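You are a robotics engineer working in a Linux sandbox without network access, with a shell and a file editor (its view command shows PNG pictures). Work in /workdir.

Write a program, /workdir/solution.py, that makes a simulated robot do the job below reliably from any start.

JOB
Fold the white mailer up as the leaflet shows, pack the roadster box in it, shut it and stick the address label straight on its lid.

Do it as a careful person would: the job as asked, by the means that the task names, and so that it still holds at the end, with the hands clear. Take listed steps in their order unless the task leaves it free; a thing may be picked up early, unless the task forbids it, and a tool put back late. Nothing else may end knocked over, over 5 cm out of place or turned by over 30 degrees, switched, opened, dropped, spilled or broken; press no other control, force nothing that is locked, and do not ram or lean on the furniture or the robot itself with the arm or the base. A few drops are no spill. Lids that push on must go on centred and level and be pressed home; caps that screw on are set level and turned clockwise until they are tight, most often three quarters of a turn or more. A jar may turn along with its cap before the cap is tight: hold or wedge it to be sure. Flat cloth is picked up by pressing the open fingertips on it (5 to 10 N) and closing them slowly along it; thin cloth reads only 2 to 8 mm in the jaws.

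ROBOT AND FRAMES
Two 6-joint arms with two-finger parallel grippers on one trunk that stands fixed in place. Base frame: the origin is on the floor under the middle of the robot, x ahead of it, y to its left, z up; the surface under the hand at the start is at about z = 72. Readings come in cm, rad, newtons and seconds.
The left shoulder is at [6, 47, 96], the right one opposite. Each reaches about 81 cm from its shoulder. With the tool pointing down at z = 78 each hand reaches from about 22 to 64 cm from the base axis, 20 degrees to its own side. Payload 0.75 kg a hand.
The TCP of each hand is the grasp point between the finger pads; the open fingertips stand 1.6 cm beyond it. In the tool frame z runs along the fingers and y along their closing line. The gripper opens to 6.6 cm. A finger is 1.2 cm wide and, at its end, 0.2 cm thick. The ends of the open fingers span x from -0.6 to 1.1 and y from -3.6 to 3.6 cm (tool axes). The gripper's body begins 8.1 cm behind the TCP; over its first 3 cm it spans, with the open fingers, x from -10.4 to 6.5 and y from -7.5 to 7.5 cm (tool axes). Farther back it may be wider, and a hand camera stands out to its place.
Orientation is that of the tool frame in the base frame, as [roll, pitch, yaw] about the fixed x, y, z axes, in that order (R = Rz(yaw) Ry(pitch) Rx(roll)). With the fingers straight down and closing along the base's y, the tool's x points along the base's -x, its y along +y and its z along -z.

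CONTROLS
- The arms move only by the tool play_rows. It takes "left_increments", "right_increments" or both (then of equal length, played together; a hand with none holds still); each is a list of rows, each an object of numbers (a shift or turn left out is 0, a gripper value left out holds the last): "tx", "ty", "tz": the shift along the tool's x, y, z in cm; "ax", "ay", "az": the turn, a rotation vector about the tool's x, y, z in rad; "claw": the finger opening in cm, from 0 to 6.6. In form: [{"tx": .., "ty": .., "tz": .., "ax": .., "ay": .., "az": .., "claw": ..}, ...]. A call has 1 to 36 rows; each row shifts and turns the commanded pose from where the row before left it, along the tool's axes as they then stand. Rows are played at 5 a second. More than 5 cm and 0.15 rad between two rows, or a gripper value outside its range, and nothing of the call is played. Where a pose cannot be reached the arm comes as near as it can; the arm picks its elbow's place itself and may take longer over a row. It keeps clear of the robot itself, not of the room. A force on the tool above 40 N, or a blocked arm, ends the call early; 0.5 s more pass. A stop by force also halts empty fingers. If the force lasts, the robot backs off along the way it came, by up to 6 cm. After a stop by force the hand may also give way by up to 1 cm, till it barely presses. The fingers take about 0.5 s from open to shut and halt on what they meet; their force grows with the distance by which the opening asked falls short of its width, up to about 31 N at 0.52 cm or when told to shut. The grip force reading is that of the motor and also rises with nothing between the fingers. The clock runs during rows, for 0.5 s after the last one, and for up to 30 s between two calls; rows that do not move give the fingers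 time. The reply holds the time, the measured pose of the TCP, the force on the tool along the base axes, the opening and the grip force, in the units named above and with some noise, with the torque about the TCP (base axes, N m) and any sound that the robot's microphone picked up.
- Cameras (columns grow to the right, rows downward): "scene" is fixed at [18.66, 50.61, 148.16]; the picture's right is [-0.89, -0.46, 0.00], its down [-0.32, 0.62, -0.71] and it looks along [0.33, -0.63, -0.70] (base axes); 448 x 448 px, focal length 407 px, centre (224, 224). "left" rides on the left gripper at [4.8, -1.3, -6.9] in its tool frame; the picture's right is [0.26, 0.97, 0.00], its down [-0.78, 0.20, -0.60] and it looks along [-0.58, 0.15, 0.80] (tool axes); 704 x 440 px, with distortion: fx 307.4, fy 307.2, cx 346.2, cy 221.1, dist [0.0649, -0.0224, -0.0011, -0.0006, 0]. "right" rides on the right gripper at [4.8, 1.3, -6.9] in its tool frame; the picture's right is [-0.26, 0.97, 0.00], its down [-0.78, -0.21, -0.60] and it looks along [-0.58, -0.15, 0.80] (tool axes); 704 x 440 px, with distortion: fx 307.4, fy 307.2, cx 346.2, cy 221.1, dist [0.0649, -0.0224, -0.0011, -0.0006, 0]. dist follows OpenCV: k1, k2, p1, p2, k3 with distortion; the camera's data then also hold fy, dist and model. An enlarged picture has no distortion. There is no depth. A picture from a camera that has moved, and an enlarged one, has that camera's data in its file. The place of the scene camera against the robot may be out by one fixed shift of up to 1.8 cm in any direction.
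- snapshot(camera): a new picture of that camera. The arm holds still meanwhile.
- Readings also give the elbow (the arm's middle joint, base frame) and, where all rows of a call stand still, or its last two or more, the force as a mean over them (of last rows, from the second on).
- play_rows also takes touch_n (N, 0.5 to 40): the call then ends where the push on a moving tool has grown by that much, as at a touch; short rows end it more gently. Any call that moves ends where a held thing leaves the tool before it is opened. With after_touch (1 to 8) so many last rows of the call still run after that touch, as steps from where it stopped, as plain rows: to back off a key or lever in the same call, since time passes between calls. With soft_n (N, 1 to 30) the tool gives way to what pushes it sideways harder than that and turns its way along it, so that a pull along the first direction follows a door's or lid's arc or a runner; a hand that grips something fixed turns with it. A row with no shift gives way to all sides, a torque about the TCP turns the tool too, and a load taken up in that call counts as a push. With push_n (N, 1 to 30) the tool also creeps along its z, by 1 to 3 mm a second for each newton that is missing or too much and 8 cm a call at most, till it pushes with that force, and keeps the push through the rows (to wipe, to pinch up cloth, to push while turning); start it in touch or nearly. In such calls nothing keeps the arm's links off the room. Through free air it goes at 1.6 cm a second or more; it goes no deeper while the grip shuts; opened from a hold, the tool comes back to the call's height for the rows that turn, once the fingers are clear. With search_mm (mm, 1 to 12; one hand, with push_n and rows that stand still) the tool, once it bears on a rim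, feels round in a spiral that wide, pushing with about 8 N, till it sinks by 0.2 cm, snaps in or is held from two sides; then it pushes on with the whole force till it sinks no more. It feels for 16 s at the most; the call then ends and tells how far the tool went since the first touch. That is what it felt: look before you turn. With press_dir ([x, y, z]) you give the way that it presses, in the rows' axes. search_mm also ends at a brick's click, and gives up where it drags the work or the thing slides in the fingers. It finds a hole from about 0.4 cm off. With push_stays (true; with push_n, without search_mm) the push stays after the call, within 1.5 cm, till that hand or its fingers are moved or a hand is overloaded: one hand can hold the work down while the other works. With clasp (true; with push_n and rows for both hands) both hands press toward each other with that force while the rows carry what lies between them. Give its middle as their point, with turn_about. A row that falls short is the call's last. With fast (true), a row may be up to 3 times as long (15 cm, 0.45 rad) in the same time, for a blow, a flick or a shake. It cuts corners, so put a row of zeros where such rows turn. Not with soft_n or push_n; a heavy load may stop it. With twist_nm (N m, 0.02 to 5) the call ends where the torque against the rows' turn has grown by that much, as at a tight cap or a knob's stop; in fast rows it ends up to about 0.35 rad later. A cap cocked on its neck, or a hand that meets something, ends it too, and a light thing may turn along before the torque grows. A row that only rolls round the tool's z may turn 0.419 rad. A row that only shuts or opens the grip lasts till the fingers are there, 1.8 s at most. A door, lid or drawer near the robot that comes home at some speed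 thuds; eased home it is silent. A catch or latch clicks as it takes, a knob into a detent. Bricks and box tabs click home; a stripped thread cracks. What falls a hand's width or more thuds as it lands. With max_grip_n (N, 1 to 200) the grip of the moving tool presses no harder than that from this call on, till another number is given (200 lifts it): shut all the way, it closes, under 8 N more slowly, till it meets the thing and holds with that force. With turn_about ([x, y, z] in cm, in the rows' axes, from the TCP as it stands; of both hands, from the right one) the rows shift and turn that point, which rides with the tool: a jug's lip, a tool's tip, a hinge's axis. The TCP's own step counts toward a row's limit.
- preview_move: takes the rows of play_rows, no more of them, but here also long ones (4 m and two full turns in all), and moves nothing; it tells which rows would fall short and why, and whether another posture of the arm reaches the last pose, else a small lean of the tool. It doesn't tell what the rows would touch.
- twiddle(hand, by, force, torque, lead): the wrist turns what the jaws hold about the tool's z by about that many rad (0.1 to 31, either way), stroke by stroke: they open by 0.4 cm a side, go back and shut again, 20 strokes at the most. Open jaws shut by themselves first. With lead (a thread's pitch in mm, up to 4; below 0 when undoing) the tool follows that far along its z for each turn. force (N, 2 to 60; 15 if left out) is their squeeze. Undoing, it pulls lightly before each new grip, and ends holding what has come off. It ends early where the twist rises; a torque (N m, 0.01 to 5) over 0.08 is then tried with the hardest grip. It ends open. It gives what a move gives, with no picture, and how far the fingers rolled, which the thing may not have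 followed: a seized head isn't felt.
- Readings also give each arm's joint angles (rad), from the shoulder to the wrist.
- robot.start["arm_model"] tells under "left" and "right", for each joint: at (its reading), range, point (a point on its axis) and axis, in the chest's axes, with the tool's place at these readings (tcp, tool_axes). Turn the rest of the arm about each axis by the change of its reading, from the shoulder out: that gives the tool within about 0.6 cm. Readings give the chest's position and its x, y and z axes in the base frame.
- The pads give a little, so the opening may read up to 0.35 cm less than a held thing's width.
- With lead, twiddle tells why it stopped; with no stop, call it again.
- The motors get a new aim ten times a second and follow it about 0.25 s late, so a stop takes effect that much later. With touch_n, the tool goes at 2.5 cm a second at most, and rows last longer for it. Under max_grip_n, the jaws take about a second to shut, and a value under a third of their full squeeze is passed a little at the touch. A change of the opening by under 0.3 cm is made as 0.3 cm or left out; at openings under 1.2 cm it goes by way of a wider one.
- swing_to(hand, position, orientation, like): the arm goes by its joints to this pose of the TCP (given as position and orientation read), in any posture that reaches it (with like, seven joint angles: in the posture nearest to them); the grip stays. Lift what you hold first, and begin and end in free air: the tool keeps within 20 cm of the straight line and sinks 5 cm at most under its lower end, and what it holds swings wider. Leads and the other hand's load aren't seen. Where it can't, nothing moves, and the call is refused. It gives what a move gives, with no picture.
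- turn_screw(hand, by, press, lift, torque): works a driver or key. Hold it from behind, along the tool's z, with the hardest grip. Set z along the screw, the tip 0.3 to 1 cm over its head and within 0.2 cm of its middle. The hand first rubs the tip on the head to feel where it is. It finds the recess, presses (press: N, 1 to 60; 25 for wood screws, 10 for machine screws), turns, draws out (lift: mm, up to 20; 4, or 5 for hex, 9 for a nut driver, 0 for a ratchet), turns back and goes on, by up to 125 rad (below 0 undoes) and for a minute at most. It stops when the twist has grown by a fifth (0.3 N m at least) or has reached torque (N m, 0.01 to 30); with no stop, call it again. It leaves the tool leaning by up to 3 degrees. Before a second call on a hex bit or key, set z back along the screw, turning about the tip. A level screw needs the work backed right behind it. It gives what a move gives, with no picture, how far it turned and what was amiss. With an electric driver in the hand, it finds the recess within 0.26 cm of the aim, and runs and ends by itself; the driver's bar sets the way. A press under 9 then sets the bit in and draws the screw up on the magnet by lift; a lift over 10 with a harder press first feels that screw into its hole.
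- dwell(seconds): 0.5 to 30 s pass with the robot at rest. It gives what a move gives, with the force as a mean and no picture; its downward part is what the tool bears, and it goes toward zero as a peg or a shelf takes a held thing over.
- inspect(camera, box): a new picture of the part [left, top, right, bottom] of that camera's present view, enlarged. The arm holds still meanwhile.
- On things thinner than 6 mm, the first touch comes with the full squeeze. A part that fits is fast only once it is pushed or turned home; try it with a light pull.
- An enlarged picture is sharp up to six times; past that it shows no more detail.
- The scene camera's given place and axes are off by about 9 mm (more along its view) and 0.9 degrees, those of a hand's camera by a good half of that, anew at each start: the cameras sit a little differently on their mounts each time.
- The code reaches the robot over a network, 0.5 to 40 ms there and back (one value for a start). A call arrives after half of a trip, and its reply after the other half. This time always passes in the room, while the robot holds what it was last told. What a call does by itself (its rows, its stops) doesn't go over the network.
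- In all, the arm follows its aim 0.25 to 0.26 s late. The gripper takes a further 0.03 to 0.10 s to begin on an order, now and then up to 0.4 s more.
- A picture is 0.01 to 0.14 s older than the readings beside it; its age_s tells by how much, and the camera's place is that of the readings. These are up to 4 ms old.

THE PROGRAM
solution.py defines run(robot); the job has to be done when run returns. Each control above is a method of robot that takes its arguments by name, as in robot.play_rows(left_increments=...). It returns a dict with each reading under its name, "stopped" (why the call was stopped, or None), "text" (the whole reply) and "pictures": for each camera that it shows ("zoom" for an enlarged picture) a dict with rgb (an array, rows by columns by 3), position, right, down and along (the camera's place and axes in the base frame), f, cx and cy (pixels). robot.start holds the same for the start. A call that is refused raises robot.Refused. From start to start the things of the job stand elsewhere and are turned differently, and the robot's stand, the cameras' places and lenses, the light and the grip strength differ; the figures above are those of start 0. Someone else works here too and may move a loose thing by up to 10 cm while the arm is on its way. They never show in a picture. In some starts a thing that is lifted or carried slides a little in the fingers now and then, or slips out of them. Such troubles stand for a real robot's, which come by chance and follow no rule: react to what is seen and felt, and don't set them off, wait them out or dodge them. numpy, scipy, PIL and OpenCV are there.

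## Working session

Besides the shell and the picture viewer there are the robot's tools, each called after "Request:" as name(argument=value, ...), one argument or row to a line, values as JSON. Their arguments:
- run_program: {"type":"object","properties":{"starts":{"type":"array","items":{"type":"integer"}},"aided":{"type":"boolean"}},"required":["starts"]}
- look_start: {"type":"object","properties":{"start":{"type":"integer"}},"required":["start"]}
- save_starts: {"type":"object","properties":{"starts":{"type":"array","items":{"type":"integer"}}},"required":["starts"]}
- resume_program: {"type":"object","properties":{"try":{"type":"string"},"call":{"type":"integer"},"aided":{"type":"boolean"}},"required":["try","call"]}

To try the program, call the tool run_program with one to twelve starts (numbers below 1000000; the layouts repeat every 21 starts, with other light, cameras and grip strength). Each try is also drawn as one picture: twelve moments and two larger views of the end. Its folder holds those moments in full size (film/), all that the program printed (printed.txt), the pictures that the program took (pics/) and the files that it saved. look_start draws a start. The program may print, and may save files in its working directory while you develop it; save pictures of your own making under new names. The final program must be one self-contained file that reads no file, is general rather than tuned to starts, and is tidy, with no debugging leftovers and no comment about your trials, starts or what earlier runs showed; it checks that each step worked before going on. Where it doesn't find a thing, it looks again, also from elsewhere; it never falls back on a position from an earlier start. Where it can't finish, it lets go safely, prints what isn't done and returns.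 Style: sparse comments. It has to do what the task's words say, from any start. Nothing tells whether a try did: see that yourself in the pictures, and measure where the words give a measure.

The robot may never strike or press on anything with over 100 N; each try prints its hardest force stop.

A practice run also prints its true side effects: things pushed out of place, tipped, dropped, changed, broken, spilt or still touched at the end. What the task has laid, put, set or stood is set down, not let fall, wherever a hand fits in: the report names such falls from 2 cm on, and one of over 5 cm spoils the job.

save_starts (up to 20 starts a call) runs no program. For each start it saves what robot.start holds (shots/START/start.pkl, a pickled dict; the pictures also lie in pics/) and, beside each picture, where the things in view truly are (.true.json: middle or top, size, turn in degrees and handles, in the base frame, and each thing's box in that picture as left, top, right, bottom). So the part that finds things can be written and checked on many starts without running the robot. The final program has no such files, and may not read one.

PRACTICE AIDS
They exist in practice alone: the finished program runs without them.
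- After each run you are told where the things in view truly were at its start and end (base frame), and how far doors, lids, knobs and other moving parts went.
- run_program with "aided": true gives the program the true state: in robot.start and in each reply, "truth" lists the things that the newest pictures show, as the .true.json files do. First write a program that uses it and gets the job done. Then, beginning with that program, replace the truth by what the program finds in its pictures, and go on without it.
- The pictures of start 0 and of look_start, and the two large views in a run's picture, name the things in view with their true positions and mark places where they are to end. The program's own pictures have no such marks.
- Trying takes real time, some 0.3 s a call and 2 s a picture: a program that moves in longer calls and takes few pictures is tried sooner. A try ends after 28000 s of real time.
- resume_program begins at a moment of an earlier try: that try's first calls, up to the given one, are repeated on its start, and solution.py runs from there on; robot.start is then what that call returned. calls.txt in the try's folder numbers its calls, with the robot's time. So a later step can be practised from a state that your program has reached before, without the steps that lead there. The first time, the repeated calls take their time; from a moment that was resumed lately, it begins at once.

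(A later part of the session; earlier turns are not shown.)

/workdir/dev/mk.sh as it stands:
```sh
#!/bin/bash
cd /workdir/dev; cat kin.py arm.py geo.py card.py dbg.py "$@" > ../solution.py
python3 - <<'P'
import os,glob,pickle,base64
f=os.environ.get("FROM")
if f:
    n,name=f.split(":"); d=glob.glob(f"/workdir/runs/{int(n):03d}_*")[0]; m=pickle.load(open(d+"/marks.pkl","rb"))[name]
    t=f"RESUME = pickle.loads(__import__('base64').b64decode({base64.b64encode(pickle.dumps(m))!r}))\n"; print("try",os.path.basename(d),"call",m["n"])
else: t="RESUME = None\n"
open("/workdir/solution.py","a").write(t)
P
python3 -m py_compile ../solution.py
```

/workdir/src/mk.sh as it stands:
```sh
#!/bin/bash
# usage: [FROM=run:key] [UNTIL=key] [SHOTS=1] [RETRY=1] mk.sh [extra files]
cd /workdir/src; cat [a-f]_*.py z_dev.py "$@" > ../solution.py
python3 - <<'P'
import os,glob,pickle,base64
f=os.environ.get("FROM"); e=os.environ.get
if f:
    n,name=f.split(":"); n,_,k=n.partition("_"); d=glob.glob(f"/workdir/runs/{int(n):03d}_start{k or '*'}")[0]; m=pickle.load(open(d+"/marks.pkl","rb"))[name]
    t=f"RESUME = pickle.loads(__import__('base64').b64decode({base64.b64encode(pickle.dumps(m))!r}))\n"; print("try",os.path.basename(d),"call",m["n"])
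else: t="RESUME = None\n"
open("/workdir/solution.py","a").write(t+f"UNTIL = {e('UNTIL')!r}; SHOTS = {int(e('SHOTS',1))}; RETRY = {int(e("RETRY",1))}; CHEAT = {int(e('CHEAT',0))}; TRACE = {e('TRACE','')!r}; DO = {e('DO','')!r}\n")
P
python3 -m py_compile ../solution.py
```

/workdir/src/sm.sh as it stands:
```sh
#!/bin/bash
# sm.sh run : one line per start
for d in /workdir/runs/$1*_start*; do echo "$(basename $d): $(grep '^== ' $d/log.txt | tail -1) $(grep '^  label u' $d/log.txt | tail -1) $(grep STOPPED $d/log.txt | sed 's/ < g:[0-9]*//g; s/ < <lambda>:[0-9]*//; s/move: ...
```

Request:
run_program(
  starts=[0,1,2,3,4,6,7,10],
  aided=true,
)

```text
start 0: the program ran to its end; ended at 943 s after 558 calls; force stops 0; side effects: none; picture: runs/130_start0/film.png
truly, at the start (base frame, cm): white mailer middle [37.8, -5.1, 72.1], turned -73.0 degrees; roadster box middle [53.3, 22.5, 73.7], turned 136.0 degrees; white mailer inside top [38.2, -5.0, 72.3], turned -73.0 degrees; address label middle [51.1, -34.1, 79.5], turned -127.0 degrees; white mailer right front ear middle [33.9, -17.6, 72.1], turned to -0.0 degrees (shut 90.0, open 0.0); white mailer right outer wall middle [41.2, -15.8, 72.1], turned to -0.0 degrees (shut 90.0, open 0.0); white mailer right wall top middle [42.0, -18.4, 72.1], turned to 0.0 degrees (shut 90.0, open 0.0); white mailer right inner wall middle [42.8, -21.0, 72.1], turned to 0.0 degrees (shut 90.0, open 0.0); white mailer left inner wall middle [32.8, 10.8, 72.1], turned to 0.0 degrees (shut 90.0, open 0.0); white mailer left wall top middle [33.6, 8.3, 72.1], turned to 0.0 degrees (shut 90.0, open 0.0); white mailer right back ear middle [48.2, -13.1, 72.1], turned to 0.0 degrees (shut 90.0, open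 0.0); white mailer left outer wall middle [34.4, 5.6, 72.1], turned to -0.0 degrees (shut 90.0, open 0.0); white mailer front wall middle [30.5, -7.4, 72.1], turned to 0.0 degrees (shut 90.0, open 0.0); white mailer left back ear middle [41.8, 7.4, 72.1], turned to 0.0 degrees (shut 90.0, open 0.0); white mailer left front ear middle [27.4, 2.9, 72.1], turned to -0.0 degrees (shut 90.0, open 0.0); white mailer back wall middle [45.1, -2.8, 72.1], turned to -0.0 degrees (shut 90.0, open 0.0)
truly, at the end (base frame, cm): white mailer middle [37.8, -1.4, 76.8], turned -98.0 degrees; roadster box middle [58.1, 19.8, 73.7], turned 88.0 degrees; address label middle [51.1, -34.1, 79.5], turned -127.0 degrees; white mailer right inner wall middle [35.4, -17.9, 76.8], turned to 0.0 degrees (shut 90.0, open 0.0); white mailer right front ear middle [35.3, -11.8, 83.3], turned to -20.3 degrees (shut 90.0, open 0.0); white mailer right wall top middle [35.7, -15.3, 76.8], turned to 0.6 degrees (shut 90.0, open 0.0); white mailer right outer wall middle [36.1, -12.6, 76.8], turned to -0.3 degrees (shut 90.0, open 0.0); label feeder middle [54.5, -36.7, 75.7], turned -127.0 degrees; white mailer left front ear middle [39.7, 7.2, 80.7], turned to 83.3 degrees (shut 90.0, open 0.0); white mailer left wall top middle [43.0, 9.7, 78.6], turned to 52.0 degrees (shut 90.0, open 0.0); white mailer left outer wall middle [40.9, 8.6, 77.6], turned to 50.6 degrees (shut 90.0, open 0.0); white mailer right back ear middle [40.9, -12.8, 72.7], turned to -0.3 degrees (shut 90.0, open 0.0); white mailer left inner wall middle [43.5, 7.3, 79.1], turned to 63.2 degrees (shut 90.0, open 0.0); white mailer front wall middle [37.3, -1.3, 82.7], turned to 86.3 degrees (shut 90.0, open 0.0); white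 mailer right lid wing middle [48.7, -12.6, 72.8], turned to -0.0 degrees (shut 90.0, open 0.0)
truly, parts that move: white mailer right front ear turns from 90 (shut) to 0 (open) degrees: -0 at the start, -40.3 to 0.1 on the way, -20.3 at the end; white mailer right outer wall turns from 90 (shut) to 0 (open) degrees: -0 at the start, -0.3 to 1 on the way, -0.3 at the end; white mailer right wall top turns from 90 (shut) to 0 (open) degrees: 0 at the start, 0 to 1.4 on the way, 0.6 at the end; white mailer right inner wall turns from 90 (shut) to 0 (open) degrees: 0 at the start, 0 to 0.1 on the way, 0 at the end; white mailer left inner wall turns from 90 (shut) to 0 (open) degrees: 0 at the start, 0 to 110.7 on the way, 63.2 at the end; white mailer left wall top turns from 90 (shut) to 0 (open) degrees: 0 at the start, 0 to 98.5 on the way, 52 at the end; white mailer right back ear turns from 90 (shut) to 0 (open) degrees: 0 at the start, -0.3 to 0.1 on the way, -0.3 at the end; white mailer left outer wall turns from 90 (shut) to 0 (open) degrees: -0 at the start, -0.1 to 90.5 on the way, 50.6 at the end
Trying again: the left wall did not click home
Trying again: the mailer is not seen as it should be
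Trying again: the mailer is not seen as it should be
Trying again: the mailer is not seen as it should be
Trying again: the mailer is not seen as it should be
Trying again: the mailer is not seen as it should be

start 1: the program ran to its end; ended at 989 s after 713 calls; force stops 0; side effects: none; picture: runs/130_start1/film.png
truly, at the start (base frame, cm): white mailer middle [32.9, -14.3, 72.1], turned -121.0 degrees; roadster box middle [53.3, 19.5, 73.7], turned 170.0 degrees; white mailer inside top [33.3, -14.5, 72.3], turned -121.0 degrees; address label middle [55.3, -39.5, 79.5], turned -72.0 degrees; white mailer right back ear middle [33.8, -27.4, 72.1], turned to 0.0 degrees (shut 90.0, open 0.0); white mailer right lid wing middle [41.1, -30.3, 72.1], turned to 0.0 degrees (shut 90.0, open 0.0); white mailer back wall middle [39.5, -18.3, 72.1], turned to -0.0 degrees (shut 90.0, open 0.0); white mailer lid middle [45.9, -22.2, 72.1], turned to -0.0 degrees (shut 90.0, open 0.0); white mailer right outer wall middle [27.1, -24.0, 72.1], turned to -0.0 degrees (shut 90.0, open 0.0); white mailer right wall top middle [25.7, -26.3, 72.1], turned to 0.0 degrees (shut 90.0, open 0.0); white mailer right inner wall middle [24.3, -28.6, 72.1], turned to 0.0 degrees (shut 90.0, open 0.0); white mailer left front ear middle [32.0, -1.3, 72.1], turned to -0.0 degrees (shut 90.0, open 0.0); white mailer tuck flap middle [52.0, -25.9, 72.1], turned to 0.0 degrees (shut 90.0, open 0.0); white mailer left inner wall middle [41.5, -0.1, 72.1], turned to 0.0 degrees (shut 90.0, open 0.0); white mailer left wall top middle [40.1, -2.4, 72.1], turned to 0.0 degrees (shut 90.0, open 0.0); white mailer left outer wall middle [38.7, -4.7, 72.1], turned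 to -0.0 degrees (shut 90.0, open 0.0)
truly, at the end (base frame, cm): white mailer middle [46.0, -8.9, 72.1], turned -102.0 degrees; roadster box middle [45.2, -6.9, 74.0], turned 85.0 degrees; address label middle [55.3, -39.5, 79.5], turned -72.0 degrees; white mailer right lid wing middle [49.3, -19.3, 82.2], turned to 0.0 degrees (shut 90.0, open 0.0); white mailer right wall top middle [44.2, -17.3, 77.0], turned to 83.6 degrees (shut 90.0, open 0.0); white mailer right outer wall middle [44.1, -17.6, 74.6], turned to 89.4 degrees (shut 90.0, open 0.0); white mailer right inner wall middle [44.3, -16.9, 74.7], turned to 95.5 degrees (shut 90.0, open 0.0); white mailer right back ear middle [47.1, -17.9, 74.4], turned to 89.4 degrees (shut 90.0, open 0.0); white mailer tuck flap middle [51.6, -10.2, 89.2], turned to 0.5 degrees (shut 90.0, open 0.0); label feeder middle [59.4, -38.1, 75.7], turned -72.0 degrees; white mailer front wall middle [40.8, -7.8, 74.5], turned to 89.3 degrees (shut 90.0, open 0.0); white mailer lid middle [51.4, -10.1, 82.0], turned to -1.3 degrees (shut 90.0, open 0.0); white mailer back wall middle [51.2, -10.1, 74.6], turned to 89.3 degrees (shut 90.0, open 0.0)
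truly, parts that move: white mailer right back ear turns from 90 (shut) to 0 (open) degrees: 0 at the start, -0.4 to 135.5 on the way, 89.4 at the end; white mailer right lid wing turns from 90 (shut) to 0 (open) degrees: 0 at the start, 0 to 0.1 on the way, 0 at the end; white mailer back wall turns from 90 (shut) to 0 (open) degrees: -0 at the start, -0 to 134.4 on the way, 89.3 at the end; white mailer lid turns from 90 (shut) to 0 (open) degrees: -0 at the start, -6.5 to 16.6 on the way, -1.3 at the end; white mailer right outer wall turns from 90 (shut) to 0 (open) degrees: -0 at the start, -0.1 to 90.5 on the way, 89.4 at the end; white mailer right wall top turns from 90 (shut) to 0 (open) degrees: 0 at the start, 0 to 99.4 on the way, 83.6 at the end; white mailer right inner wall turns from 90 (shut) to 0 (open) degrees: 0 at the start, 0 to 103.2 on the way, 95.5 at the end; white mailer left front ear turns from 90 (shut) to 0 (open) degrees: -0 at the start, -31.9 to 138.1 on the way, 89.4 at the end
Trying again: a pose was out of reach
Trying again: a pose was out of reach
Trying again: the left hand did not get there
Trying again: the left hand did not get there
Trying again: the left hand did not get there
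Trying again: the left hand did not get there
Trying again: the left hand did not get there
Trying again: the left hand did not get there

start 2: the program ran to its end; ended at 1296 s after 923 calls; force stops 2, the hardest at 40 N; side effects: none; picture: runs/130_start2/film.png
truly, at the start (base frame, cm): white mailer middle [26.8, -6.6, 72.1], turned -90.0 degrees; roadster box middle [45.3, 11.2, 73.7], turned -39.0 degrees; white mailer inside top [27.2, -6.6, 72.3], turned -90.0 degrees; address label middle [41.4, -34.8, 79.5], turned -98.0 degrees; label feeder middle [45.7, -35.4, 75.7], turned -98.0 degrees; white mailer left back ear middle [34.4, 4.1, 72.1], turned to 0.0 degrees (shut 90.0, open 0.0); white mailer left lid wing middle [42.2, 2.7, 72.1], turned to 0.0 degrees (shut 90.0, open 0.0); white mailer left outer wall middle [26.9, 4.6, 72.1], turned to -0.0 degrees (shut 90.0, open 0.0); white mailer left wall top middle [26.9, 7.4, 72.1], turned to 0.0 degrees (shut 90.0, open 0.0); white mailer back wall middle [34.5, -6.7, 72.1], turned to -0.0 degrees (shut 90.0, open 0.0); white mailer left inner wall middle [26.9, 10.0, 72.1], turned to 0.0 degrees (shut 90.0, open 0.0); white mailer lid middle [42.0, -6.7, 72.1], turned to -0.0 degrees (shut 90.0, open 0.0); white mailer left front ear middle [19.4, 4.2, 72.1], turned to -0.0 degrees (shut 90.0, open 0.0); white mailer tuck flap middle [49.1, -6.7, 72.1], turned to 0.0 degrees (shut 90.0, open 0.0); white mailer right inner wall middle [26.8, -23.3, 72.1], turned to 0.0 degrees (shut 90.0, open 0.0); white mailer right lid wing middle [42.1, -16.1, 72.1], turned to 0.0 degrees (shut 90.0, open 0.0)
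truly, at the end (base frame, cm): white mailer middle [35.7, 5.1, 72.2], turned -90.0 degrees; roadster box middle [57.6, 20.2, 73.7], turned -91.0 degrees; white mailer inside top [36.1, 5.1, 72.3], turned -90.0 degrees; address label middle [41.4, -34.8, 79.5], turned -98.0 degrees; label feeder middle [45.7, -35.4, 75.7], turned -98.0 degrees; white mailer left lid wing middle [42.2, 14.6, 82.0], turned to 0.1 degrees (shut 90.0, open 0.0); white mailer left wall top middle [35.6, 13.6, 77.0], turned to 80.7 degrees (shut 90.0, open 0.0); white mailer left outer wall middle [35.6, 13.9, 74.6], turned to 89.5 degrees (shut 90.0, open 0.0); white mailer left inner wall middle [35.6, 13.2, 74.7], turned to 98.3 degrees (shut 90.0, open 0.0); white mailer right inner wall middle [35.8, -11.6, 72.2], turned to 0.0 degrees (shut 90.0, open 0.0); white mailer tuck flap middle [44.3, 5.1, 88.7], turned to 0.1 degrees (shut 90.0, open 0.0); white mailer lid middle [42.3, 5.1, 81.8], turned to -16.7 degrees (shut 90.0, open 0.0); white mailer right wall top middle [35.8, -8.9, 72.2], turned to 0.5 degrees (shut 90.0, open 0.0); white mailer right front ear middle [29.7, -5.6, 74.4], turned to -19.6 degrees (shut 90.0, open 0.0); white mailer front wall middle [30.4, 5.0, 74.5], turned to 88.7 degrees (shut 90.0, open 0.0); white mailer right lid wing middle [42.4, -4.3, 82.0], turned to 0.6 degrees (shut 90.0, open 0.0)
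truly, parts that move: white mailer left back ear turns from 90 (shut) to 0 (open) degrees: 0 at the start, -6.7 to 138.6 on the way, 89.5 at the end; white mailer left lid wing turns from 90 (shut) to 0 (open) degrees: 0 at the start, 0 to 1.4 on the way, 0.1 at the end; white mailer left outer wall turns from 90 (shut) to 0 (open) degrees: -0 at the start, -0.1 to 90.5 on the way, 89.5 at the end; white mailer left wall top turns from 90 (shut) to 0 (open) degrees: 0 at the start, 0 to 89.4 on the way, 80.7 at the end; white mailer back wall turns from 90 (shut) to 0 (open) degrees: -0 at the start, -0 to 135.6 on the way, 90.6 at the end; white mailer left inner wall turns from 90 (shut) to 0 (open) degrees: 0 at the start, 0 to 112.4 on the way, 98.3 at the end; white mailer lid turns from 90 (shut) to 0 (open) degrees: -0 at the start, -16.8 to 7.9 on the way, -16.7 at the end; white mailer left front ear turns from 90 (shut) to 0 (open) degrees: -0 at the start, -32.2 to 137 on the way, 89.4 at the end
Trying again: the left wall did not click home
Trying again: stopped in row 5 (left hand): the force on the tool passed its limit at 40 N (the readings are from after the stop); the commanded pose is now the measured one
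Trying again: stopped in row 1 (left hand): the force on the tool passed its limit at 40 N (the readings are from after the stop); the commanded pose is now the measured one
Trying again: a pose was out of reach
Trying again: a pose was out of reach
Trying again: a pose was out of reach
Trying again: a pose was out of reach
Trying again: a pose was out of reach
Trying again: a pose was out of reach

start 3: the program ran to its end; ended at 1082 s after 736 calls; force stops 5, the hardest at 41 N; side effects: none; picture: runs/130_start3/film.png
truly, at the start (base frame, cm): white mailer middle [37.0, -5.6, 72.1], turned -107.0 degrees; roadster box middle [53.1, 20.5, 73.7], turned -110.0 degrees; white mailer inside top [37.4, -5.7, 72.3], turned -107.0 degrees; address label middle [51.1, -35.5, 79.5], turned -67.0 degrees; white mailer left wall top middle [41.1, 7.8, 72.1], turned to 0.0 degrees (shut 90.0, open 0.0); white mailer left inner wall middle [41.9, 10.3, 72.1], turned to 0.0 degrees (shut 90.0, open 0.0); white mailer left outer wall middle [40.3, 5.1, 72.1], turned to -0.0 degrees (shut 90.0, open 0.0); white mailer left front ear middle [33.0, 6.9, 72.1], turned to -0.0 degrees (shut 90.0, open 0.0); white mailer left back ear middle [47.3, 2.4, 72.1], turned to 0.0 degrees (shut 90.0, open 0.0); white mailer front wall middle [29.7, -3.4, 72.1], turned to 0.0 degrees (shut 90.0, open 0.0); white mailer left lid wing middle [54.3, -1.1, 72.1], turned to 0.0 degrees (shut 90.0, open 0.0); white mailer back wall middle [44.3, -7.9, 72.1], turned to -0.0 degrees (shut 90.0, open 0.0); white mailer right back ear middle [41.0, -18.1, 72.1], turned to 0.0 degrees (shut 90.0, open 0.0); white mailer right wall top middle [32.9, -19.0, 72.1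], turned to 0.0 degrees (shut 90.0, open 0.0); white mailer right outer wall middle [33.7, -16.4, 72.1], turned to -0.0 degrees (shut 90.0, open 0.0); white mailer right inner wall middle [32.1, -21.5, 72.1], turned to 0.0 degrees (shut 90.0, open 0.0)
truly, at the end (base frame, cm): white mailer middle [34.4, -0.6, 72.2], turned -103.0 degrees; roadster box middle [56.4, 21.2, 73.7], turned -90.0 degrees; white mailer inside top [34.8, -0.6, 72.3], turned -103.0 degrees; address label middle [51.1, -35.5, 79.5], turned -67.0 degrees; white mailer right inner wall middle [30.8, -16.8, 72.2], turned to -0.1 degrees (shut 90.0, open 0.0); white mailer right lid wing middle [41.7, -11.8, 81.1], turned to 0.5 degrees (shut 90.0, open 0.0); white mailer right wall top middle [31.4, -14.2, 72.2], turned to 0.2 degrees (shut 90.0, open 0.0); white mailer right back ear middle [37.8, -12.3, 74.3], turned to -0.8 degrees (shut 90.0, open 0.0); label feeder middle [55.0, -33.8, 75.7], turned -67.0 degrees; white mailer right front ear middle [26.2, -9.6, 74.4], turned to -19.7 degrees (shut 90.0, open 0.0); white mailer left wall top middle [37.0, 11.0, 76.2], turned to 42.7 degrees (shut 90.0, open 0.0); white mailer right outer wall middle [32.0, -11.5, 72.2], turned to -0.1 degrees (shut 90.0, open 0.0); white mailer left inner wall middle [36.5, 8.9, 77.4], turned to 65.4 degrees (shut 90.0, open 0.0); white mailer left front ear middle [33.3, 8.6, 74.5], turned to 84.7 degrees (shut 90.0, open 0.0); white mailer left outer wall middle [36.7, 9.6, 74.0], turned to 50.7 degrees (shut 90.0, open 0.0); white mailer left back ear middle [40.0, 7.3, 74.9], turned to 81.0 degrees (shut 90.0, open 0.0)
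truly, parts that move: white mailer left wall top turns from 90 (shut) to 0 (open) degrees: 0 at the start, 0 to 98 on the way, 42.7 at the end; white mailer left inner wall turns from 90 (shut) to 0 (open) degrees: 0 at the start, 0 to 110.7 on the way, 65.4 at the end; white mailer left outer wall turns from 90 (shut) to 0 (open) degrees: -0 at the start, -0.1 to 90.6 on the way, 50.7 at the end; white mailer left front ear turns from 90 (shut) to 0 (open) degrees: -0 at the start, -31.7 to 146.6 on the way, 84.7 at the end; white mailer left back ear turns from 90 (shut) to 0 (open) degrees: 0 at the start, -6.9 to 139.3 on the way, 81 at the end; white mailer front wall turns from 90 (shut) to 0 (open) degrees: 0 at the start, 0 to 149.3 on the way, 88.1 at the end; white mailer left lid wing turns from 90 (shut) to 0 (open) degrees: 0 at the start, -0.4 to 1.4 on the way, 0.1 at the end; white mailer back wall turns from 90 (shut) to 0 (open) degrees: -0 at the start, -0 to 135.6 on the way, 73.8 at the end
Trying again: the left wall did not click home
Trying again: stopped in row 5 (left hand): the force on the tool passed its limit at 40 N (the readings are from after the stop); the commanded pose is now the measured one
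Trying again: stopped in row 5 (left hand): the force on the tool passed its limit at 40 N (the readings are from after the stop); the commanded pose is now the measured one
Trying again: stopped in row 5 (left hand): the force on the tool passed its limit at 41 N (the readings are from after the stop); the commanded pose is now the measured one
Trying again: stopped in row 5 (left hand): the force on the tool passed its limit at 40 N (the readings are from after the stop); the commanded pose is now the measured one
Trying again: stopped in row 5 (left hand): the force on the tool passed its limit at 40 N (the readings are from after the stop); the commanded pose is now the measured one

start 4: the program ran to its end; ended at 310 s after 281 calls; force stops 0; side effects: none; picture: runs/130_start4/film.png
truly, at the start (base frame, cm): white mailer middle [37.1, -18.5, 72.1], turned -36.0 degrees; roadster box middle [49.3, 21.7, 73.7], turned 88.0 degrees; white mailer inside top [37.3, -18.1, 72.3], turned -36.0 degrees; address label middle [41.1, -39.3, 79.5], turned -119.0 degrees; label feeder middle [44.9, -41.4, 75.7], turned -119.0 degrees; white mailer left lid wing middle [38.5, -0.6, 72.1], turned to 0.0 degrees (shut 90.0, open 0.0); white mailer left back ear middle [32.8, -6.1, 72.1], turned to 0.0 degrees (shut 90.0, open 0.0); white mailer right front ear middle [41.4, -30.9, 72.1], turned to -0.0 degrees (shut 90.0, open 0.0); white mailer lid middle [46.0, -6.2, 72.1], turned to -0.0 degrees (shut 90.0, open 0.0); white mailer tuck flap middle [50.2, -0.5, 72.1], turned to 0.0 degrees (shut 90.0, open 0.0); white mailer left inner wall middle [23.6, -8.7, 72.1], turned to 0.0 degrees (shut 90.0, open 0.0); white mailer left wall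 top middle [25.8, -10.2, 72.1], turned to 0.0 degrees (shut 90.0, open 0.0); white mailer back wall middle [41.6, -12.3, 72.1], turned to -0.0 degrees (shut 90.0, open 0.0); white mailer left outer wall middle [28.0, -11.8, 72.1], turned to -0.0 degrees (shut 90.0, open 0.0); white mailer front wall middle [32.6, -24.6, 72.1], turned to 0.0 degrees (shut 90.0, open 0.0); white mailer right wall top middle [48.4, -26.7, 72.1], turned to 0.0 degrees (shut 90.0, open 0.0)
truly, at the end (base frame, cm): white mailer middle [35.9, -3.2, 72.2], turned -87.0 degrees; roadster box middle [57.7, 18.9, 73.7], turned 88.0 degrees; white mailer inside top [36.3, -3.1, 72.3], turned -87.0 degrees; address label middle [41.1, -39.3, 79.5], turned -119.0 degrees; label feeder middle [44.9, -41.4, 75.7], turned -119.0 degrees; white mailer right inner wall middle [36.8, -19.8, 72.2], turned to 0.1 degrees (shut 90.0, open 0.0); white mailer right wall top middle [36.7, -17.1, 72.2], turned to 0.7 degrees (shut 90.0, open 0.0); white mailer right front ear middle [29.0, -14.3, 72.2], turned to 0.1 degrees (shut 90.0, open 0.0); white mailer left inner wall middle [35.0, 13.5, 72.2], turned to 0.0 degrees (shut 90.0, open 0.0); white mailer right outer wall middle [36.5, -14.4, 72.2], turned to -0.0 degrees (shut 90.0, open 0.0); white mailer left wall top middle [35.2, 10.8, 72.2], turned to 0.6 degrees (shut 90.0, open 0.0); white mailer left front ear middle [27.9, 7.2, 72.2], turned to 0.0 degrees (shut 90.0, open 0.0); white mailer left outer wall middle [35.3, 8.1, 72.2], turned to -0.0 degrees (shut 90.0, open 0.0); white mailer right back ear middle [44.0, -13.5, 72.2], turned to 0.1 degrees (shut 90.0, open 0.0); white mailer left back ear middle [42.9, 8.0, 72.2], turned to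 0.2 degrees (shut 90.0, open 0.0); white mailer front wall middle [28.3, -3.6, 72.2], turned to 0.1 degrees (shut 90.0, open 0.0)
truly, parts that move: white mailer left lid wing turns from 90 (shut) to 0 (open) degrees: 0 at the start, 0 to 0.1 on the way, 0.1 at the end; white mailer left back ear turns from 90 (shut) to 0 (open) degrees: 0 at the start, 0 to 0.2 on the way, 0.2 at the end; white mailer right front ear turns from 90 (shut) to 0 (open) degrees: -0 at the start, -0 to 0.1 on the way, 0.1 at the end; white mailer lid turns from 90 (shut) to 0 (open) degrees: -0 at the start, -0 to -0 on the way, -0 at the end; white mailer tuck flap turns from 90 (shut) to 0 (open) degrees: 0 at the start, 0 to 0 on the way, 0 at the end; white mailer left inner wall turns from 90 (shut) to 0 (open) degrees: 0 at the start, 0 to 0 on the way, 0 at the end; white mailer left wall top turns from 90 (shut) to 0 (open) degrees: 0 at the start, 0 to 0.7 on the way, 0.6 at the end; white mailer back wall turns from 90 (shut) to 0 (open) degrees: -0 at the start, -0 to -0 on the way, -0 at the end
Trying again: the roadster box is not held
Trying again: the left hand finds no place to look from
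Trying again: the left hand finds no place to look from
Trying again: the left hand finds no place to look from
Trying again: the left hand finds no place to look from
Trying again: the left hand finds no place to look from
Trying again: the left hand finds no place to look from

start 6: the program ran to its end; ended at 1257 s after 933 calls; force stops 0; side effects: none; picture: runs/130_start6/film.png
truly, at the start (base frame, cm): white mailer middle [32.4, -4.1, 72.1], turned -51.0 degrees; roadster box middle [53.0, 19.2, 73.7], turned 128.0 degrees; white mailer inside top [32.7, -3.8, 72.3], turned -51.0 degrees; address label middle [40.6, -40.8, 79.5], turned -95.0 degrees; white mailer left lid wing middle [38.2, 12.9, 72.1], turned to 0.0 degrees (shut 90.0, open 0.0); white mailer lid middle [44.1, 5.6, 72.1], turned to -0.0 degrees (shut 90.0, open 0.0); white mailer left back ear middle [31.4, 9.0, 72.1], turned to 0.0 degrees (shut 90.0, open 0.0); white mailer tuck flap middle [49.6, 10.1, 72.1], turned to 0.0 degrees (shut 90.0, open 0.0); white mailer back wall middle [38.3, 0.8, 72.1], turned to -0.0 degrees (shut 90.0, open 0.0); white mailer left outer wall middle [25.3, 4.6, 72.1], turned to -0.0 degrees (shut 90.0, open 0.0); white mailer left wall top middle [23.5, 6.7, 72.1], turned to 0.0 degrees (shut 90.0, open 0.0); white mailer right lid wing middle [50.2, -1.6, 72.1], turned to 0.0 degrees (shut 90.0, open 0.0); white mailer left inner wall middle [21.8, 8.8, 72.1], turned to 0.0 degrees (shut 90.0, open 0.0); label feeder middle [44.9, -41.2, 75.7], turned -95.0 degrees; white mailer right back ear middle [45.0, -7.6, 72.1], turned to 0.0 degrees (shut 90.0, open 0.0); white mailer right inner wall middle [43.0, -16.9,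 72.1], turned to 0.0 degrees (shut 90.0, open 0.0)
truly, at the end (base frame, cm): white mailer middle [40.5, -0.8, 72.1], turned -90.0 degrees; address label middle [40.6, -40.8, 79.5], turned -95.0 degrees; label feeder middle [44.9, -41.2, 75.7], turned -95.0 degrees; white mailer right wall top middle [40.5, -9.3, 77.0], turned to 84.5 degrees (shut 90.0, open 0.0); white mailer right front ear middle [37.4, -9.3, 74.4], turned to 89.4 degrees (shut 90.0, open 0.0); white mailer right outer wall middle [40.5, -9.6, 74.6], turned to 89.4 degrees (shut 90.0, open 0.0); white mailer right inner wall middle [40.5, -8.9, 74.7], turned to 94.6 degrees (shut 90.0, open 0.0); white mailer right lid wing middle [40.5, -8.5, 75.0], turned to 89.6 degrees (shut 90.0, open 0.0); white mailer left wall top middle [40.5, 7.8, 76.9], turned to 93.2 degrees (shut 90.0, open 0.0); white mailer left outer wall middle [40.5, 8.1, 74.6], turned to 89.4 degrees (shut 90.0, open 0.0); white mailer left inner wall middle [40.5, 7.4, 74.6], turned to 86.0 degrees (shut 90.0, open 0.0); white mailer left lid wing middle [40.5, 6.9, 75.0], turned to 90.9 degrees (shut 90.0, open 0.0); white mailer front wall middle [35.2, -0.8, 74.5], turned to 89.3 degrees (shut 90.0, open 0.0); white mailer tuck flap middle [35.5, -0.8, 74.4], turned to 87.9 degrees (shut 90.0, open 0.0); white mailer lid middle [40.5, -0.8, 76.7], turned to 91.5 degrees (shut 90.0, open 0.0)
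truly, parts that move: white mailer left lid wing turns from 90 (shut) to 0 (open) degrees: 0 at the start, -0.2 to 167.5 on the way, 90.9 at the end; white mailer lid turns from 90 (shut) to 0 (open) degrees: -0 at the start, -19.5 to 91.5 on the way, 91.5 at the end; white mailer left back ear turns from 90 (shut) to 0 (open) degrees: 0 at the start, -6.2 to 140.4 on the way, 89.4 at the end; white mailer tuck flap turns from 90 (shut) to 0 (open) degrees: 0 at the start, -1.9 to 111.2 on the way, 87.9 at the end; white mailer back wall turns from 90 (shut) to 0 (open) degrees: -0 at the start, -0 to 134.8 on the way, 91.1 at the end; white mailer left outer wall turns from 90 (shut) to 0 (open) degrees: -0 at the start, -0.1 to 90.5 on the way, 89.4 at the end; white mailer left wall top turns from 90 (shut) to 0 (open) degrees: 0 at the start, 0 to 98.3 on the way, 93.2 at the end; white mailer right lid wing turns from 90 (shut) to 0 (open) degrees: 0 at the start, 0 to 166.4 on the way, 89.6 at the end
Trying again: a pose was out of reach
Trying again: a pose was out of reach
Trying again: a pose was out of reach
Trying again: a pose was out of reach
Trying again: a pose was out of reach

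start 7: the program ran to its end; ended at 1142 s after 843 calls; force stops 5, the hardest at 84 N; side effects: none; picture: runs/130_start7/film.png
truly, at the start (base frame, cm): white mailer middle [35.3, -5.4, 72.1], turned -106.0 degrees; roadster box middle [43.4, 20.7, 73.7], turned -155.0 degrees; white mailer inside top [35.7, -5.5, 72.3], turned -106.0 degrees; address label middle [39.6, -34.6, 79.5], turned -83.0 degrees; label feeder middle [43.9, -34.1, 75.7], turned -83.0 degrees; white mailer right lid wing middle [47.4, -18.7, 72.1], turned to 0.0 degrees (shut 90.0, open 0.0); white mailer right back ear middle [39.6, -17.8, 72.1], turned to 0.0 degrees (shut 90.0, open 0.0); white mailer right inner wall middle [30.7, -21.4, 72.1], turned to 0.0 degrees (shut 90.0, open 0.0); white mailer left front ear middle [31.1, 7.0, 72.1], turned to -0.0 degrees (shut 90.0, open 0.0); white mailer left wall top middle [39.2, 8.0, 72.1], turned to 0.0 degrees (shut 90.0, open 0.0); white mailer left inner wall middle [40.0, 10.6, 72.1], turned to 0.0 degrees (shut 90.0, open 0.0); white mailer left outer wall middle [38.5, 5.4, 72.1], turned to -0.0 degrees (shut 90.0, open 0.0); white mailer right outer wall middle [32.2, -16.2, 72.1], turned to -0.0 degrees (shut 90.0, open 0.0); white mailer left back ear middle [45.5, 2.8, 72.1], turned to 0.0 degrees (shut 90.0, open 0.0); white mailer front wall middle [28.0, -3.3, 72.1], turned to 0.0 degrees (shut 90.0, open 0.0); white mailer lid middle [49.9, -9.6, 72.1], turned to -0.0 degrees (shut 90.0, open 0.0)
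truly, at the end (base frame, cm): address label middle [39.6, -34.6, 79.5], turned -83.0 degrees; label feeder middle [43.9, -34.1, 75.7], turned -83.0 degrees; white mailer right wall top middle [39.9, -10.0, 77.0], turned to 84.4 degrees (shut 90.0, open 0.0); white mailer right outer wall middle [39.9, -10.4, 74.6], turned to 89.4 degrees (shut 90.0, open 0.0); white mailer left outer wall middle [40.2, 7.3, 74.6], turned to 89.4 degrees (shut 90.0, open 0.0); white mailer front wall middle [34.8, -1.4, 74.5], turned to 89.3 degrees (shut 90.0, open 0.0); white mailer tuck flap middle [35.1, -1.4, 74.4], turned to 87.9 degrees (shut 90.0, open 0.0); white mailer lid middle [40.1, -1.5, 76.7], turned to 91.5 degrees (shut 90.0, open 0.0); blue t-shirt middle [51.3, -67.1, 75.2], its own corners (two of the hem, then the upper outer ends) [[43.4, -67.5, 72.1], [50.6, -66.7, 72.1], [56.2, -76.9, 72.1], [45.8, -59.4, 72.1]], the middle of its top edge [59.7, -69.3, 72.5], 21% lying open
truly, parts that move: white mailer right lid wing turns from 90 (shut) to 0 (open) degrees: 0 at the start, 0 to 164.1 on the way, 88.7 at the end; white mailer right back ear turns from 90 (shut) to 0 (open) degrees: 0 at the start, -1 to 139.3 on the way, 89.4 at the end; white mailer right inner wall turns from 90 (shut) to 0 (open) degrees: 0 at the start, 0 to 107.7 on the way, 94.7 at the end; white mailer left front ear turns from 90 (shut) to 0 (open) degrees: -0 at the start, -32.1 to 137.1 on the way, 89.4 at the end; white mailer left wall top turns from 90 (shut) to 0 (open) degrees: 0 at the start, 0 to 98.5 on the way, 85.4 at the end; white mailer left inner wall turns from 90 (shut) to 0 (open) degrees: 0 at the start, 0 to 107.6 on the way, 93.7 at the end; white mailer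 left outer wall turns from 90 (shut) to 0 (open) degrees: -0 at the start, -0 to 90.5 on the way, 89.4 at the end; white mailer right outer wall turns from 90 (shut) to 0 (open) degrees: -0 at the start, -0.1 to 90.5 on the way, 89.4 at the end
Trying again: a pose was out of reach
Trying again: a pose was out of reach
Trying again: a pose was out of reach
Trying again: a pose was out of reach
Trying again: a pose was out of reach

start 10: the program ran to its end; ended at 1107 s after 741 calls; force stops 5, the hardest at 41 N; side effects: none; picture: runs/130_start10/film.png
truly, at the start (base frame, cm): white mailer middle [42.3, -16.0, 72.1], turned -102.0 degrees; roadster box middle [48.9, 16.5, 73.7], turned -46.0 degrees; white mailer inside top [42.7, -16.1, 72.3], turned -102.0 degrees; address label middle [53.9, -44.5, 79.5], turned -69.0 degrees; white mailer left front ear middle [37.1, -3.9, 72.1], turned to -0.0 degrees (shut 90.0, open 0.0); white mailer left wall top middle [45.1, -2.3, 72.1], turned to 0.0 degrees (shut 90.0, open 0.0); white mailer left outer wall middle [44.5, -5.0, 72.1], turned to -0.0 degrees (shut 90.0, open 0.0); white mailer left inner wall middle [45.6, 0.3, 72.1], turned to 0.0 degrees (shut 90.0, open 0.0); white mailer front wall middle [34.8, -14.5, 72.1], turned to 0.0 degrees (shut 90.0, open 0.0); white mailer right inner wall middle [39.0, -32.3, 72.1], turned to 0.0 degrees (shut 90.0, open 0.0); white mailer right wall top middle [39.5, -29.7, 72.1], turned to 0.0 degrees (shut 90.0, open 0.0); white mailer right outer wall middle [40.0, -27.0, 72.1], turned to -0.0 degrees (shut 90.0, open 0.0); white mailer left back ear middle [51.8, -7.0, 72.1], turned to 0.0 degrees (shut 90.0, open 0.0);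 white mailer right back ear middle [47.5, -28.0, 72.1], turned to 0.0 degrees (shut 90.0, open 0.0); white mailer right front ear middle [32.8, -25.0, 72.1], turned to -0.0 degrees (shut 90.0, open 0.0); white mailer back wall middle [49.8, -17.5, 72.1], turned to -0.0 degrees (shut 90.0, open 0.0)
truly, at the end (base frame, cm): white mailer middle [33.5, 0.1, 72.1], turned -105.0 degrees; roadster box middle [56.1, 20.8, 73.7], turned -89.0 degrees; address label middle [53.9, -44.5, 79.5], turned -69.0 degrees; white mailer right inner wall middle [29.1, -16.0, 72.2], turned to 0.0 degrees (shut 90.0, open 0.0); white mailer right lid wing middle [40.1, -11.5, 81.2], turned to 0.2 degrees (shut 90.0, open 0.0); white mailer right wall top middle [29.8, -13.4, 72.2], turned to 0.6 degrees (shut 90.0, open 0.0); white mailer right back ear middle [36.4, -11.9, 74.3], turned to -0.8 degrees (shut 90.0, open 0.0); white mailer left wall top middle [36.7, 11.5, 76.2], turned to 36.8 degrees (shut 90.0, open 0.0); white mailer right outer wall middle [30.5, -10.8, 72.2], turned to 0.0 degrees (shut 90.0, open 0.0); white mailer right front ear middle [24.9, -8.6, 74.4], turned to -19.2 degrees (shut 90.0, open 0.0); white mailer left inner wall middle [36.1, 9.5, 77.6], turned to 65.8 degrees (shut 90.0, open 0.0); white mailer left front ear middle [32.8, 9.3, 74.5], turned to 84.5 degrees (shut 90.0, open 0.0); white mailer left outer wall middle [36.3, 10.0, 74.0], turned to 50.7 degrees (shut 90.0, open 0.0); label feeder middle [57.9, -43.0, 75.7], turned -69.0 degrees; white mailer tuck flap middle [46.2, -3.4, 87.0], turned to 0.2 degrees (shut 90.0, open 0.0); white mailer left lid wing middle [45.1, 6.7, 81.2], turned to -0.2 degrees (shut 90.0, open 0.0)
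truly, parts that move: white mailer left front ear turns from 90 (shut) to 0 (open) degrees: -0 at the start, -31.7 to 132.3 on the way, 84.5 at the end; white mailer left wall top turns from 90 (shut) to 0 (open) degrees: 0 at the start, 0 to 82 on the way, 36.8 at the end; white mailer left outer wall turns from 90 (shut) to 0 (open) degrees: -0 at the start, -0.2 to 90.5 on the way, 50.7 at the end; white mailer left inner wall turns from 90 (shut) to 0 (open) degrees: 0 at the start, 0 to 111.4 on the way, 65.8 at the end; white mailer front wall turns from 90 (shut) to 0 (open) degrees: 0 at the start, 0 to 149.1 on the way, 87.8 at the end; white mailer right inner wall turns from 90 (shut) to 0 (open) degrees: 0 at the start, 0 to 0.1 on the way, 0 at the end; white mailer right wall top turns from 90 (shut) to 0 (open) degrees: 0 at the start, 0 to 1.4 on the way, 0.6 at the end; white mailer right outer wall turns from 90 (shut) to 0 (open) degrees: -0 at the start, -0.1 to 1 on the way, 0 at the end
Trying again: the left wall did not click home
Trying again: stopped in row 5 (left hand): the force on the tool passed its limit at 41 N (the readings are from after the stop); the commanded pose is now the measured one
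Trying again: stopped in row 5 (left hand): the force on the tool passed its limit at 40 N (the readings are from after the stop); the commanded pose is now the measured one
Trying again: stopped in row 5 (left hand): the force on the tool passed its limit at 40 N (the readings are from after the stop); the commanded pose is now the measured one
Trying again: stopped in row 5 (left hand): the force on the tool passed its limit at 40 N (the readings are from after the stop); the commanded pose is now the measured one
Trying again: stopped in row 5 (left hand): the force on the tool passed its limit at 40 N (the readings are from after the stop); the commanded pose is now the measured one
```

```bash
cd /workdir/src; ./sm.sh 130
```

```text
130_start0: == left_side @282 sim 430 real 451 cpu 28  STOPPED  SystemError('gave up')
    TROUBLE 404 lock < roll < side < left_side Trouble('the left wall did not click home')
    TROUBLE 435 look < see_side < left_side Trouble('the mailer is not seen as it should be')
    TROUBLE 462 look < see_side < left_side Trouble('the mailer is not seen as it should be')
    TROUBLE 489 look < see_side < left_side Trouble('the mailer is not seen as it should be')
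130_start1: == left_wing @544 sim 810 real 1023 cpu 84  STOPPED  SystemError('gave up')
    TROUBLE 198 overfold < back_wall Trouble('a pose was out of reach')
    TROUBLE 241 overfold < back_wall Trouble('a pose was out of reach')
    TROUBLE 556 goto < hold_side < strayed < left_wing Trouble('the left hand did not get there')
    TROUBLE 584 goto < hold_side < strayed < left_wing Trouble('the left hand did not get there')
130_start10: == left_side @287 sim 439 real 461 cpu 32  STOPPED  SystemError('gave up')
    TROUBLE 408 lock < roll < side < left_side Trouble('the left wall did not click home')
    TROUBLE 471 roll < side < left_side Trouble('stopped in row 5 (left hand): the force on the tool passed its limit at 41 N (the readings are from after the stop)
    TROUBLE 534 roll < side < left_side Trouble('stopped in row 5 (left hand): the force on the tool passed its limit at 40 N (the readings are from after the stop)
    TROUBLE 597 roll < side < left_side Trouble('stopped in row 5 (left hand): the force on the tool passed its limit at 40 N (the readings are from after the stop)
130_start2: == right_side @590 sim 886 real 1219 cpu 106  STOPPED  SystemError('gave up')
    TROUBLE 346 lock < roll < side < left_side Trouble('the left wall did not click home')
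    TROUBLE 409 roll < side < left_side Trouble('stopped in row 5 (left hand): the force on the tool passed its limit at 40 N (the readings are from after the stop)
    TROUBLE 473 roll < side < left_side Trouble('stopped in row 1 (left hand): the force on the tool passed its limit at 40 N (the readings are from after the stop)
    TROUBLE 637 goto < fold_ear < side < right_side Trouble('a pose was out of reach')
130_start3: == left_side @282 sim 424 real 461 cpu 28  STOPPED  SystemError('gave up')
    TROUBLE 403 lock < roll < side < left_side Trouble('the left wall did not click home')
    TROUBLE 466 roll < side < left_side Trouble('stopped in row 5 (left hand): the force on the tool passed its limit at 40 N (the readings are from after the stop)
    TROUBLE 529 roll < side < left_side Trouble('stopped in row 5 (left hand): the force on the tool passed its limit at 40 N (the readings are from after the stop)
    TROUBLE 592 roll < side < left_side Trouble('stopped in row 5 (left hand): the force on the tool passed its limit at 41 N (the readings are from after the stop)
130_start4: == lay_out @57 sim 74 real 72 cpu 8  STOPPED  SystemError('gave up')
    TROUBLE 22 take_box < clear_box Trouble('the roadster box is not held')
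    TROUBLE 81 watch < sight < sight < gauge < lay_out Trouble('the left hand finds no place to look from')
    TROUBLE 118 watch < sight < sight < gauge < lay_out Trouble('the left hand finds no place to look from')
    TROUBLE 155 watch < sight < sight < gauge < lay_out Trouble('the left hand finds no place to look from')
130_start6: == label_lid @730 sim 1053 real 1421 cpu 103  STOPPED  SystemError('gave up')
    TROUBLE 767 straight < travel < goto < label_lid Trouble('a pose was out of reach')
    TROUBLE 802 straight < travel < goto < label_lid Trouble('a pose was out of reach')
    TROUBLE 837 straight < travel < goto < label_lid Trouble('a pose was out of reach')
    TROUBLE 872 straight < travel < goto < label_lid Trouble('a pose was out of reach')
130_start7: == label_lid @644 sim 935 real 1267 cpu 92  STOPPED  SystemError('gave up')
    TROUBLE 681 straight < travel < goto < label_lid Trouble('a pose was out of reach')
    TROUBLE 715 straight < travel < goto < label_lid Trouble('a pose was out of reach')
    TROUBLE 749 straight < travel < goto < label_lid Trouble('a pose was out of reach')
    TROUBLE 783 straight < travel < goto < label_lid Trouble('a pose was out of reach')
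```

```bash
cd /workdir/runs; for k in 0 3 10 2 1 6 7; do echo "--- $k"; sed -n '/== left_side/,/== right_side/p' 130_start$k/log.txt | grep -E "fit|roll|sweep|trouble|heard|tip" | head -9 | cut -c1-200 | sed 's/r2.4 //'; done
```

```text
--- 0
  fit 290 0.50 x=32.7+0.01 y=-2.4+0.19 yaw=-90+0.6 LT=1+6 | B=76 lid=-15 LO=-1 LT=7 LI=-2
  fit 313 0.48 x=35.0+0.01 y=3.5+0.16 yaw=-91+0.9 LI=-0+4 RW=4-4 | F=89 lid=-14 LFE=3 LBE=5 LO=1 LT=-2 LI=4
  fit 339 0.45 x=35.0-0.03 y=3.3+0.16 yaw=-91+1.0 LBE=82+6 RW=5-4 | F=84 lid=-14 LFE=80 LBE=87 LO=3 LT=-2 LI=1
  [348] sweep left: y=3.1 LBE=88 LO=45 LT=31 LI=3 RW=3 RO=1 RT=1
TROUBLE 404 lock < roll < side < left_side Trouble('the left wall did not click home')
     l tip [ 8.46 -0.73  7.01] err [ 0.01 -0.13  0.01] w 3.54
     r tip [7.29 4.45 3.02] err [-0.07 -0.62 -0.06] w 0.2
  [405] trouble: x=34.3 F=86 LFE=84 LO=51 LT=54 LI=66 RW=5
  fit 428 -0.11 x=37.5-1.28 y=-0.9+0.67 yaw=-98-1.0 B=74-14 lid=-16+79 LFE=83-3 LBE=82+6 LO=51+21 LT=52-28 LI=63-27 | B=60 lid=62 LO=72 LT=24 LI=36
--- 3
  fit 290 0.48 x=32.4+0.05 y=-2.7+0.28 yaw=-89-1.3 | B=78 lid=-18 LO=1 LT=-1 LI=-0
  fit 312 0.49 x=34.8+0.17 y=3.5+0.18 yaw=-89-1.2 RW=5-4 | F=88 lid=-15 LFE=3 LBE=5 LO=2 LT=-0 LI=-0
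  fit 338 0.48 x=34.7+0.19 y=3.3+0.22 yaw=-89-1.2 RW=5-4 | F=84 lid=-16 LFE=79 LBE=83 LO=3 LT=-1 LI=-0
  [347] sweep left: y=3.1 lid=-14 LBE=88 LO=45 LT=30 LI=2 RO=1 RT=1
TROUBLE 403 lock < roll < side < left_side Trouble('the left wall did not click home')
     l tip [ 8.38 -0.82  6.99] err [-0.07 -0.22 -0.01] w 3.53
     r tip [7.42 4.54 2.79] err [-0.03 -0.6  -0.04] w 0.2
  [404] trouble: x=34.1 F=86 LFE=83 LO=51 LT=53 LI=66
  fit 427 0.44 x=34.3+0.12 y=-0.8+0.26 yaw=-99-0.5 LFE=83-4 LT=52-6 | B=76 lid=-20 LO=52 LT=45 LI=65
--- 10
  fit 295 0.49 x=32.6+0.22 y=-3.0+0.17 yaw=-89-0.8 | B=78 lid=-17 LO=1 LT=-1 LI=-0
  fit 317 0.50 x=34.8+0.35 y=3.7+0.15 yaw=-89-0.6 RW=4-4 | F=88 lid=-15 LFE=4 LBE=5 LO=3 LT=-0 LI=-0
  fit 343 0.48 x=34.7+0.36 y=3.5+0.16 yaw=-89-0.6 RW=5-4 | F=83 lid=-16 LFE=79 LBE=87 LO=3 LT=-1 LI=-0
  [352] sweep left: y=3.1 yaw=-88 B=93 LBE=88 LO=45 LT=30 LI=3 RW=-0 RO=1 RT=1
TROUBLE 408 lock < roll < side < left_side Trouble('the left wall did not click home')
     l tip [ 8.09 -0.57  7.22] err [-0.36  0.03  0.22] w 3.53
     r tip [7.92 4.66 2.47] err [ 0.14 -0.44 -0.18] w 0.2
  [409] trouble: x=34.5 yaw=-89 F=86 LFE=83 LO=52 LT=44 LI=66
  fit 432 0.46 x=34.3+0.35 y=3.4+0.20 yaw=-89-0.6 LFE=83-5 LT=43+4 | B=78 lid=-17 LO=52 LT=48 LI=63
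--- 2
  fit 229 0.52 x=32.4-0.00 y=-3.4+0.09 yaw=-90-0.0 | B=78 lid=-15 LO=1 LT=3 LI=-0
  fit 252 0.51 x=34.9-0.01 y=4.0+0.04 yaw=-90+0.0 | F=88 lid=-14 LFE=4 LBE=2 LO=1 LT=2 LI=-1
  fit 278 0.50 x=34.8-0.01 y=3.9-0.07 yaw=-90+0.1 | F=83 lid=-15 LFE=82 LBE=82 LO=3 LT=-0 LI=-0
  [287] sweep left: y=3.6 LBE=89 LO=45 LT=31 LI=2 RO=1 RT=1
TROUBLE 346 lock < roll < side < left_side Trouble('the left wall did not click home')
     l tip [ 8.29 -0.55  7.37] err [-0.16  0.05  0.37] w 3.53
     r tip [7.52 4.79 2.99] err [ 0.04 -0.37 -0.05] w 0.18
  [347] trouble: x=34.5 yaw=-91 F=87 LFE=84 LBE=88 LO=52 LT=47 LI=66
  fit 370 0.45 x=33.3-0.10 y=0.8+0.03 yaw=-106+0.2 LT=47-7 LI=65+4 | B=77 lid=-16 LO=52 LT=39 LI=69
--- 1
  fit 275 0.38 x=25.8-0.05 y=4.4+0.05 yaw=-74+1.0 LI=-0+4 | B=63 lid=3 LO=-0 LT=4 LI=4
  fit 298 0.49 x=35.0+0.06 y=3.4+0.07 yaw=-91+1.0 | F=88 lid=3 LFE=3 LBE=5 LO=2 LT=0 LI=0
  fit 324 0.48 x=34.9+0.06 y=3.3-0.04 yaw=-90+0.1 | F=83 lid=2 LFE=82 LBE=85 LO=2 LT=-1 LI=-0
  [333] sweep left: x=34.7 y=2.8 yaw=-89 LBE=88 LO=45 LT=32 LI=2 RO=1 RT=1
  ! 363 heard: click, click
  [368] roll left: x=34.9 y=2.6 yaw=-91 F=87 lid=1 LFE=89 LBE=90 LO=89 LT=85 LI=94
  fit 383 0.43 x=35.0+0.10 y=2.4+0.02 yaw=-91+0.4 LT=85+11 | B=92 lid=1 LO=90 LT=96 LI=94
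--- 6
  fit 293 0.46 x=32.8-0.04 y=-2.9+0.23 yaw=-90-0.4 | B=78 lid=-16 LO=-0 LT=3 LI=-0
  fit 316 0.46 x=34.9+0.04 y=3.5+0.20 yaw=-89-0.9 | F=88 lid=-14 LFE=4 LBE=5 LO=2 LT=-0 LI=-0
  fit 342 0.44 x=34.8+0.04 y=3.4+0.15 yaw=-89-0.8 | F=83 lid=-15 LFE=82 LBE=83 LO=3 LT=-1 LI=-0
  [351] sweep left: x=35.1 y=3.0 LBE=88 LO=45 LT=30 LI=2 RO=1 RT=1
  ! 407 heard: click, click
  [411] roll left: x=34.5 F=86 LFE=89 LBE=89 LO=89 LT=94 LI=86 RW=1
  fit 426 0.41 x=34.5+0.01 y=3.1+0.14 yaw=-89-0.2 LI=86+8 | B=93 lid=-16 LO=90 LT=96 LI=94
--- 7
  fit 226 0.50 x=32.4+0.04 y=-2.8-0.04 yaw=-91+0.9 | B=78 lid=-16 LO=-0 LT=-0 LI=0
  fit 249 0.50 x=35.2-0.16 y=3.8-0.00 yaw=-91+0.7 RW=5-4 | F=88 lid=-15 LFE=4 LBE=6 LO=2 LT=-0 LI=-0
  fit 275 0.49 x=35.1-0.15 y=3.7-0.08 yaw=-91+0.8 RW=5-4 | F=83 lid=-16 LFE=82 LBE=84 LO=2 LT=-1 LI=-0
  [284] sweep left: x=35.0 y=3.4 B=92 LBE=88 LO=45 LT=31 LI=2 RO=1 RT=1
  ! 320 heard: click, click
  [325] roll left: x=34.6 y=3.2 F=87 LFE=89 LBE=90 LO=90 LT=82 LI=97
  fit 340 0.45 x=34.5-0.17 y=3.2-0.10 yaw=-91+1.2 LT=82+14 LI=97-3 | B=92 lid=-15 LO=90 LT=96 LI=94
```

```bash
cd /workdir/src; for k in 1 6 7; do sed -n '/== right_side/,/== pack/p' ../runs/130_start$k/log.txt | grep -E "roll|sweep|heard" | cut -c1-120 | tr '\n' ';'; echo; done; FROM=130_3:roll_left DO='s.roll("left")' SHOTS=0 TRACE=lock,roll ./mk.sh
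```

```text
  [451] sweep right: y=6.2 yaw=-89 B=88 LT=87 RFE=84 RBE=84 RO=45 RT=32 RI=2;  ! 479 heard: click, click;  [491] roll right: x=34.1 yaw=-91 LT=90 LI=91 RFE=89 RBE=89 RO=89 RT=84 RI=96;
  [494] sweep right: y=6.0 LT=95 LI=86 RFE=84 RBE=86 RO=45 RT=36 RI=2;  ! 519 heard: click, click;  [530] roll right: x=34.3 F=89 RFE=89 RBE=89 RO=89 RT=84 RI=95;
  [408] sweep right: y=6.2 B=90 LT=83 LI=97 RFE=84 RBE=85 RO=45 RT=33 RI=2;  ! 437 heard: click, click;  [442] roll right: x=34.7 yaw=-90 F=89 LT=85 LI=95 RFE=89 RBE=89 RO=89 RT=84 RI=95;
try 130_start3 call 354
```

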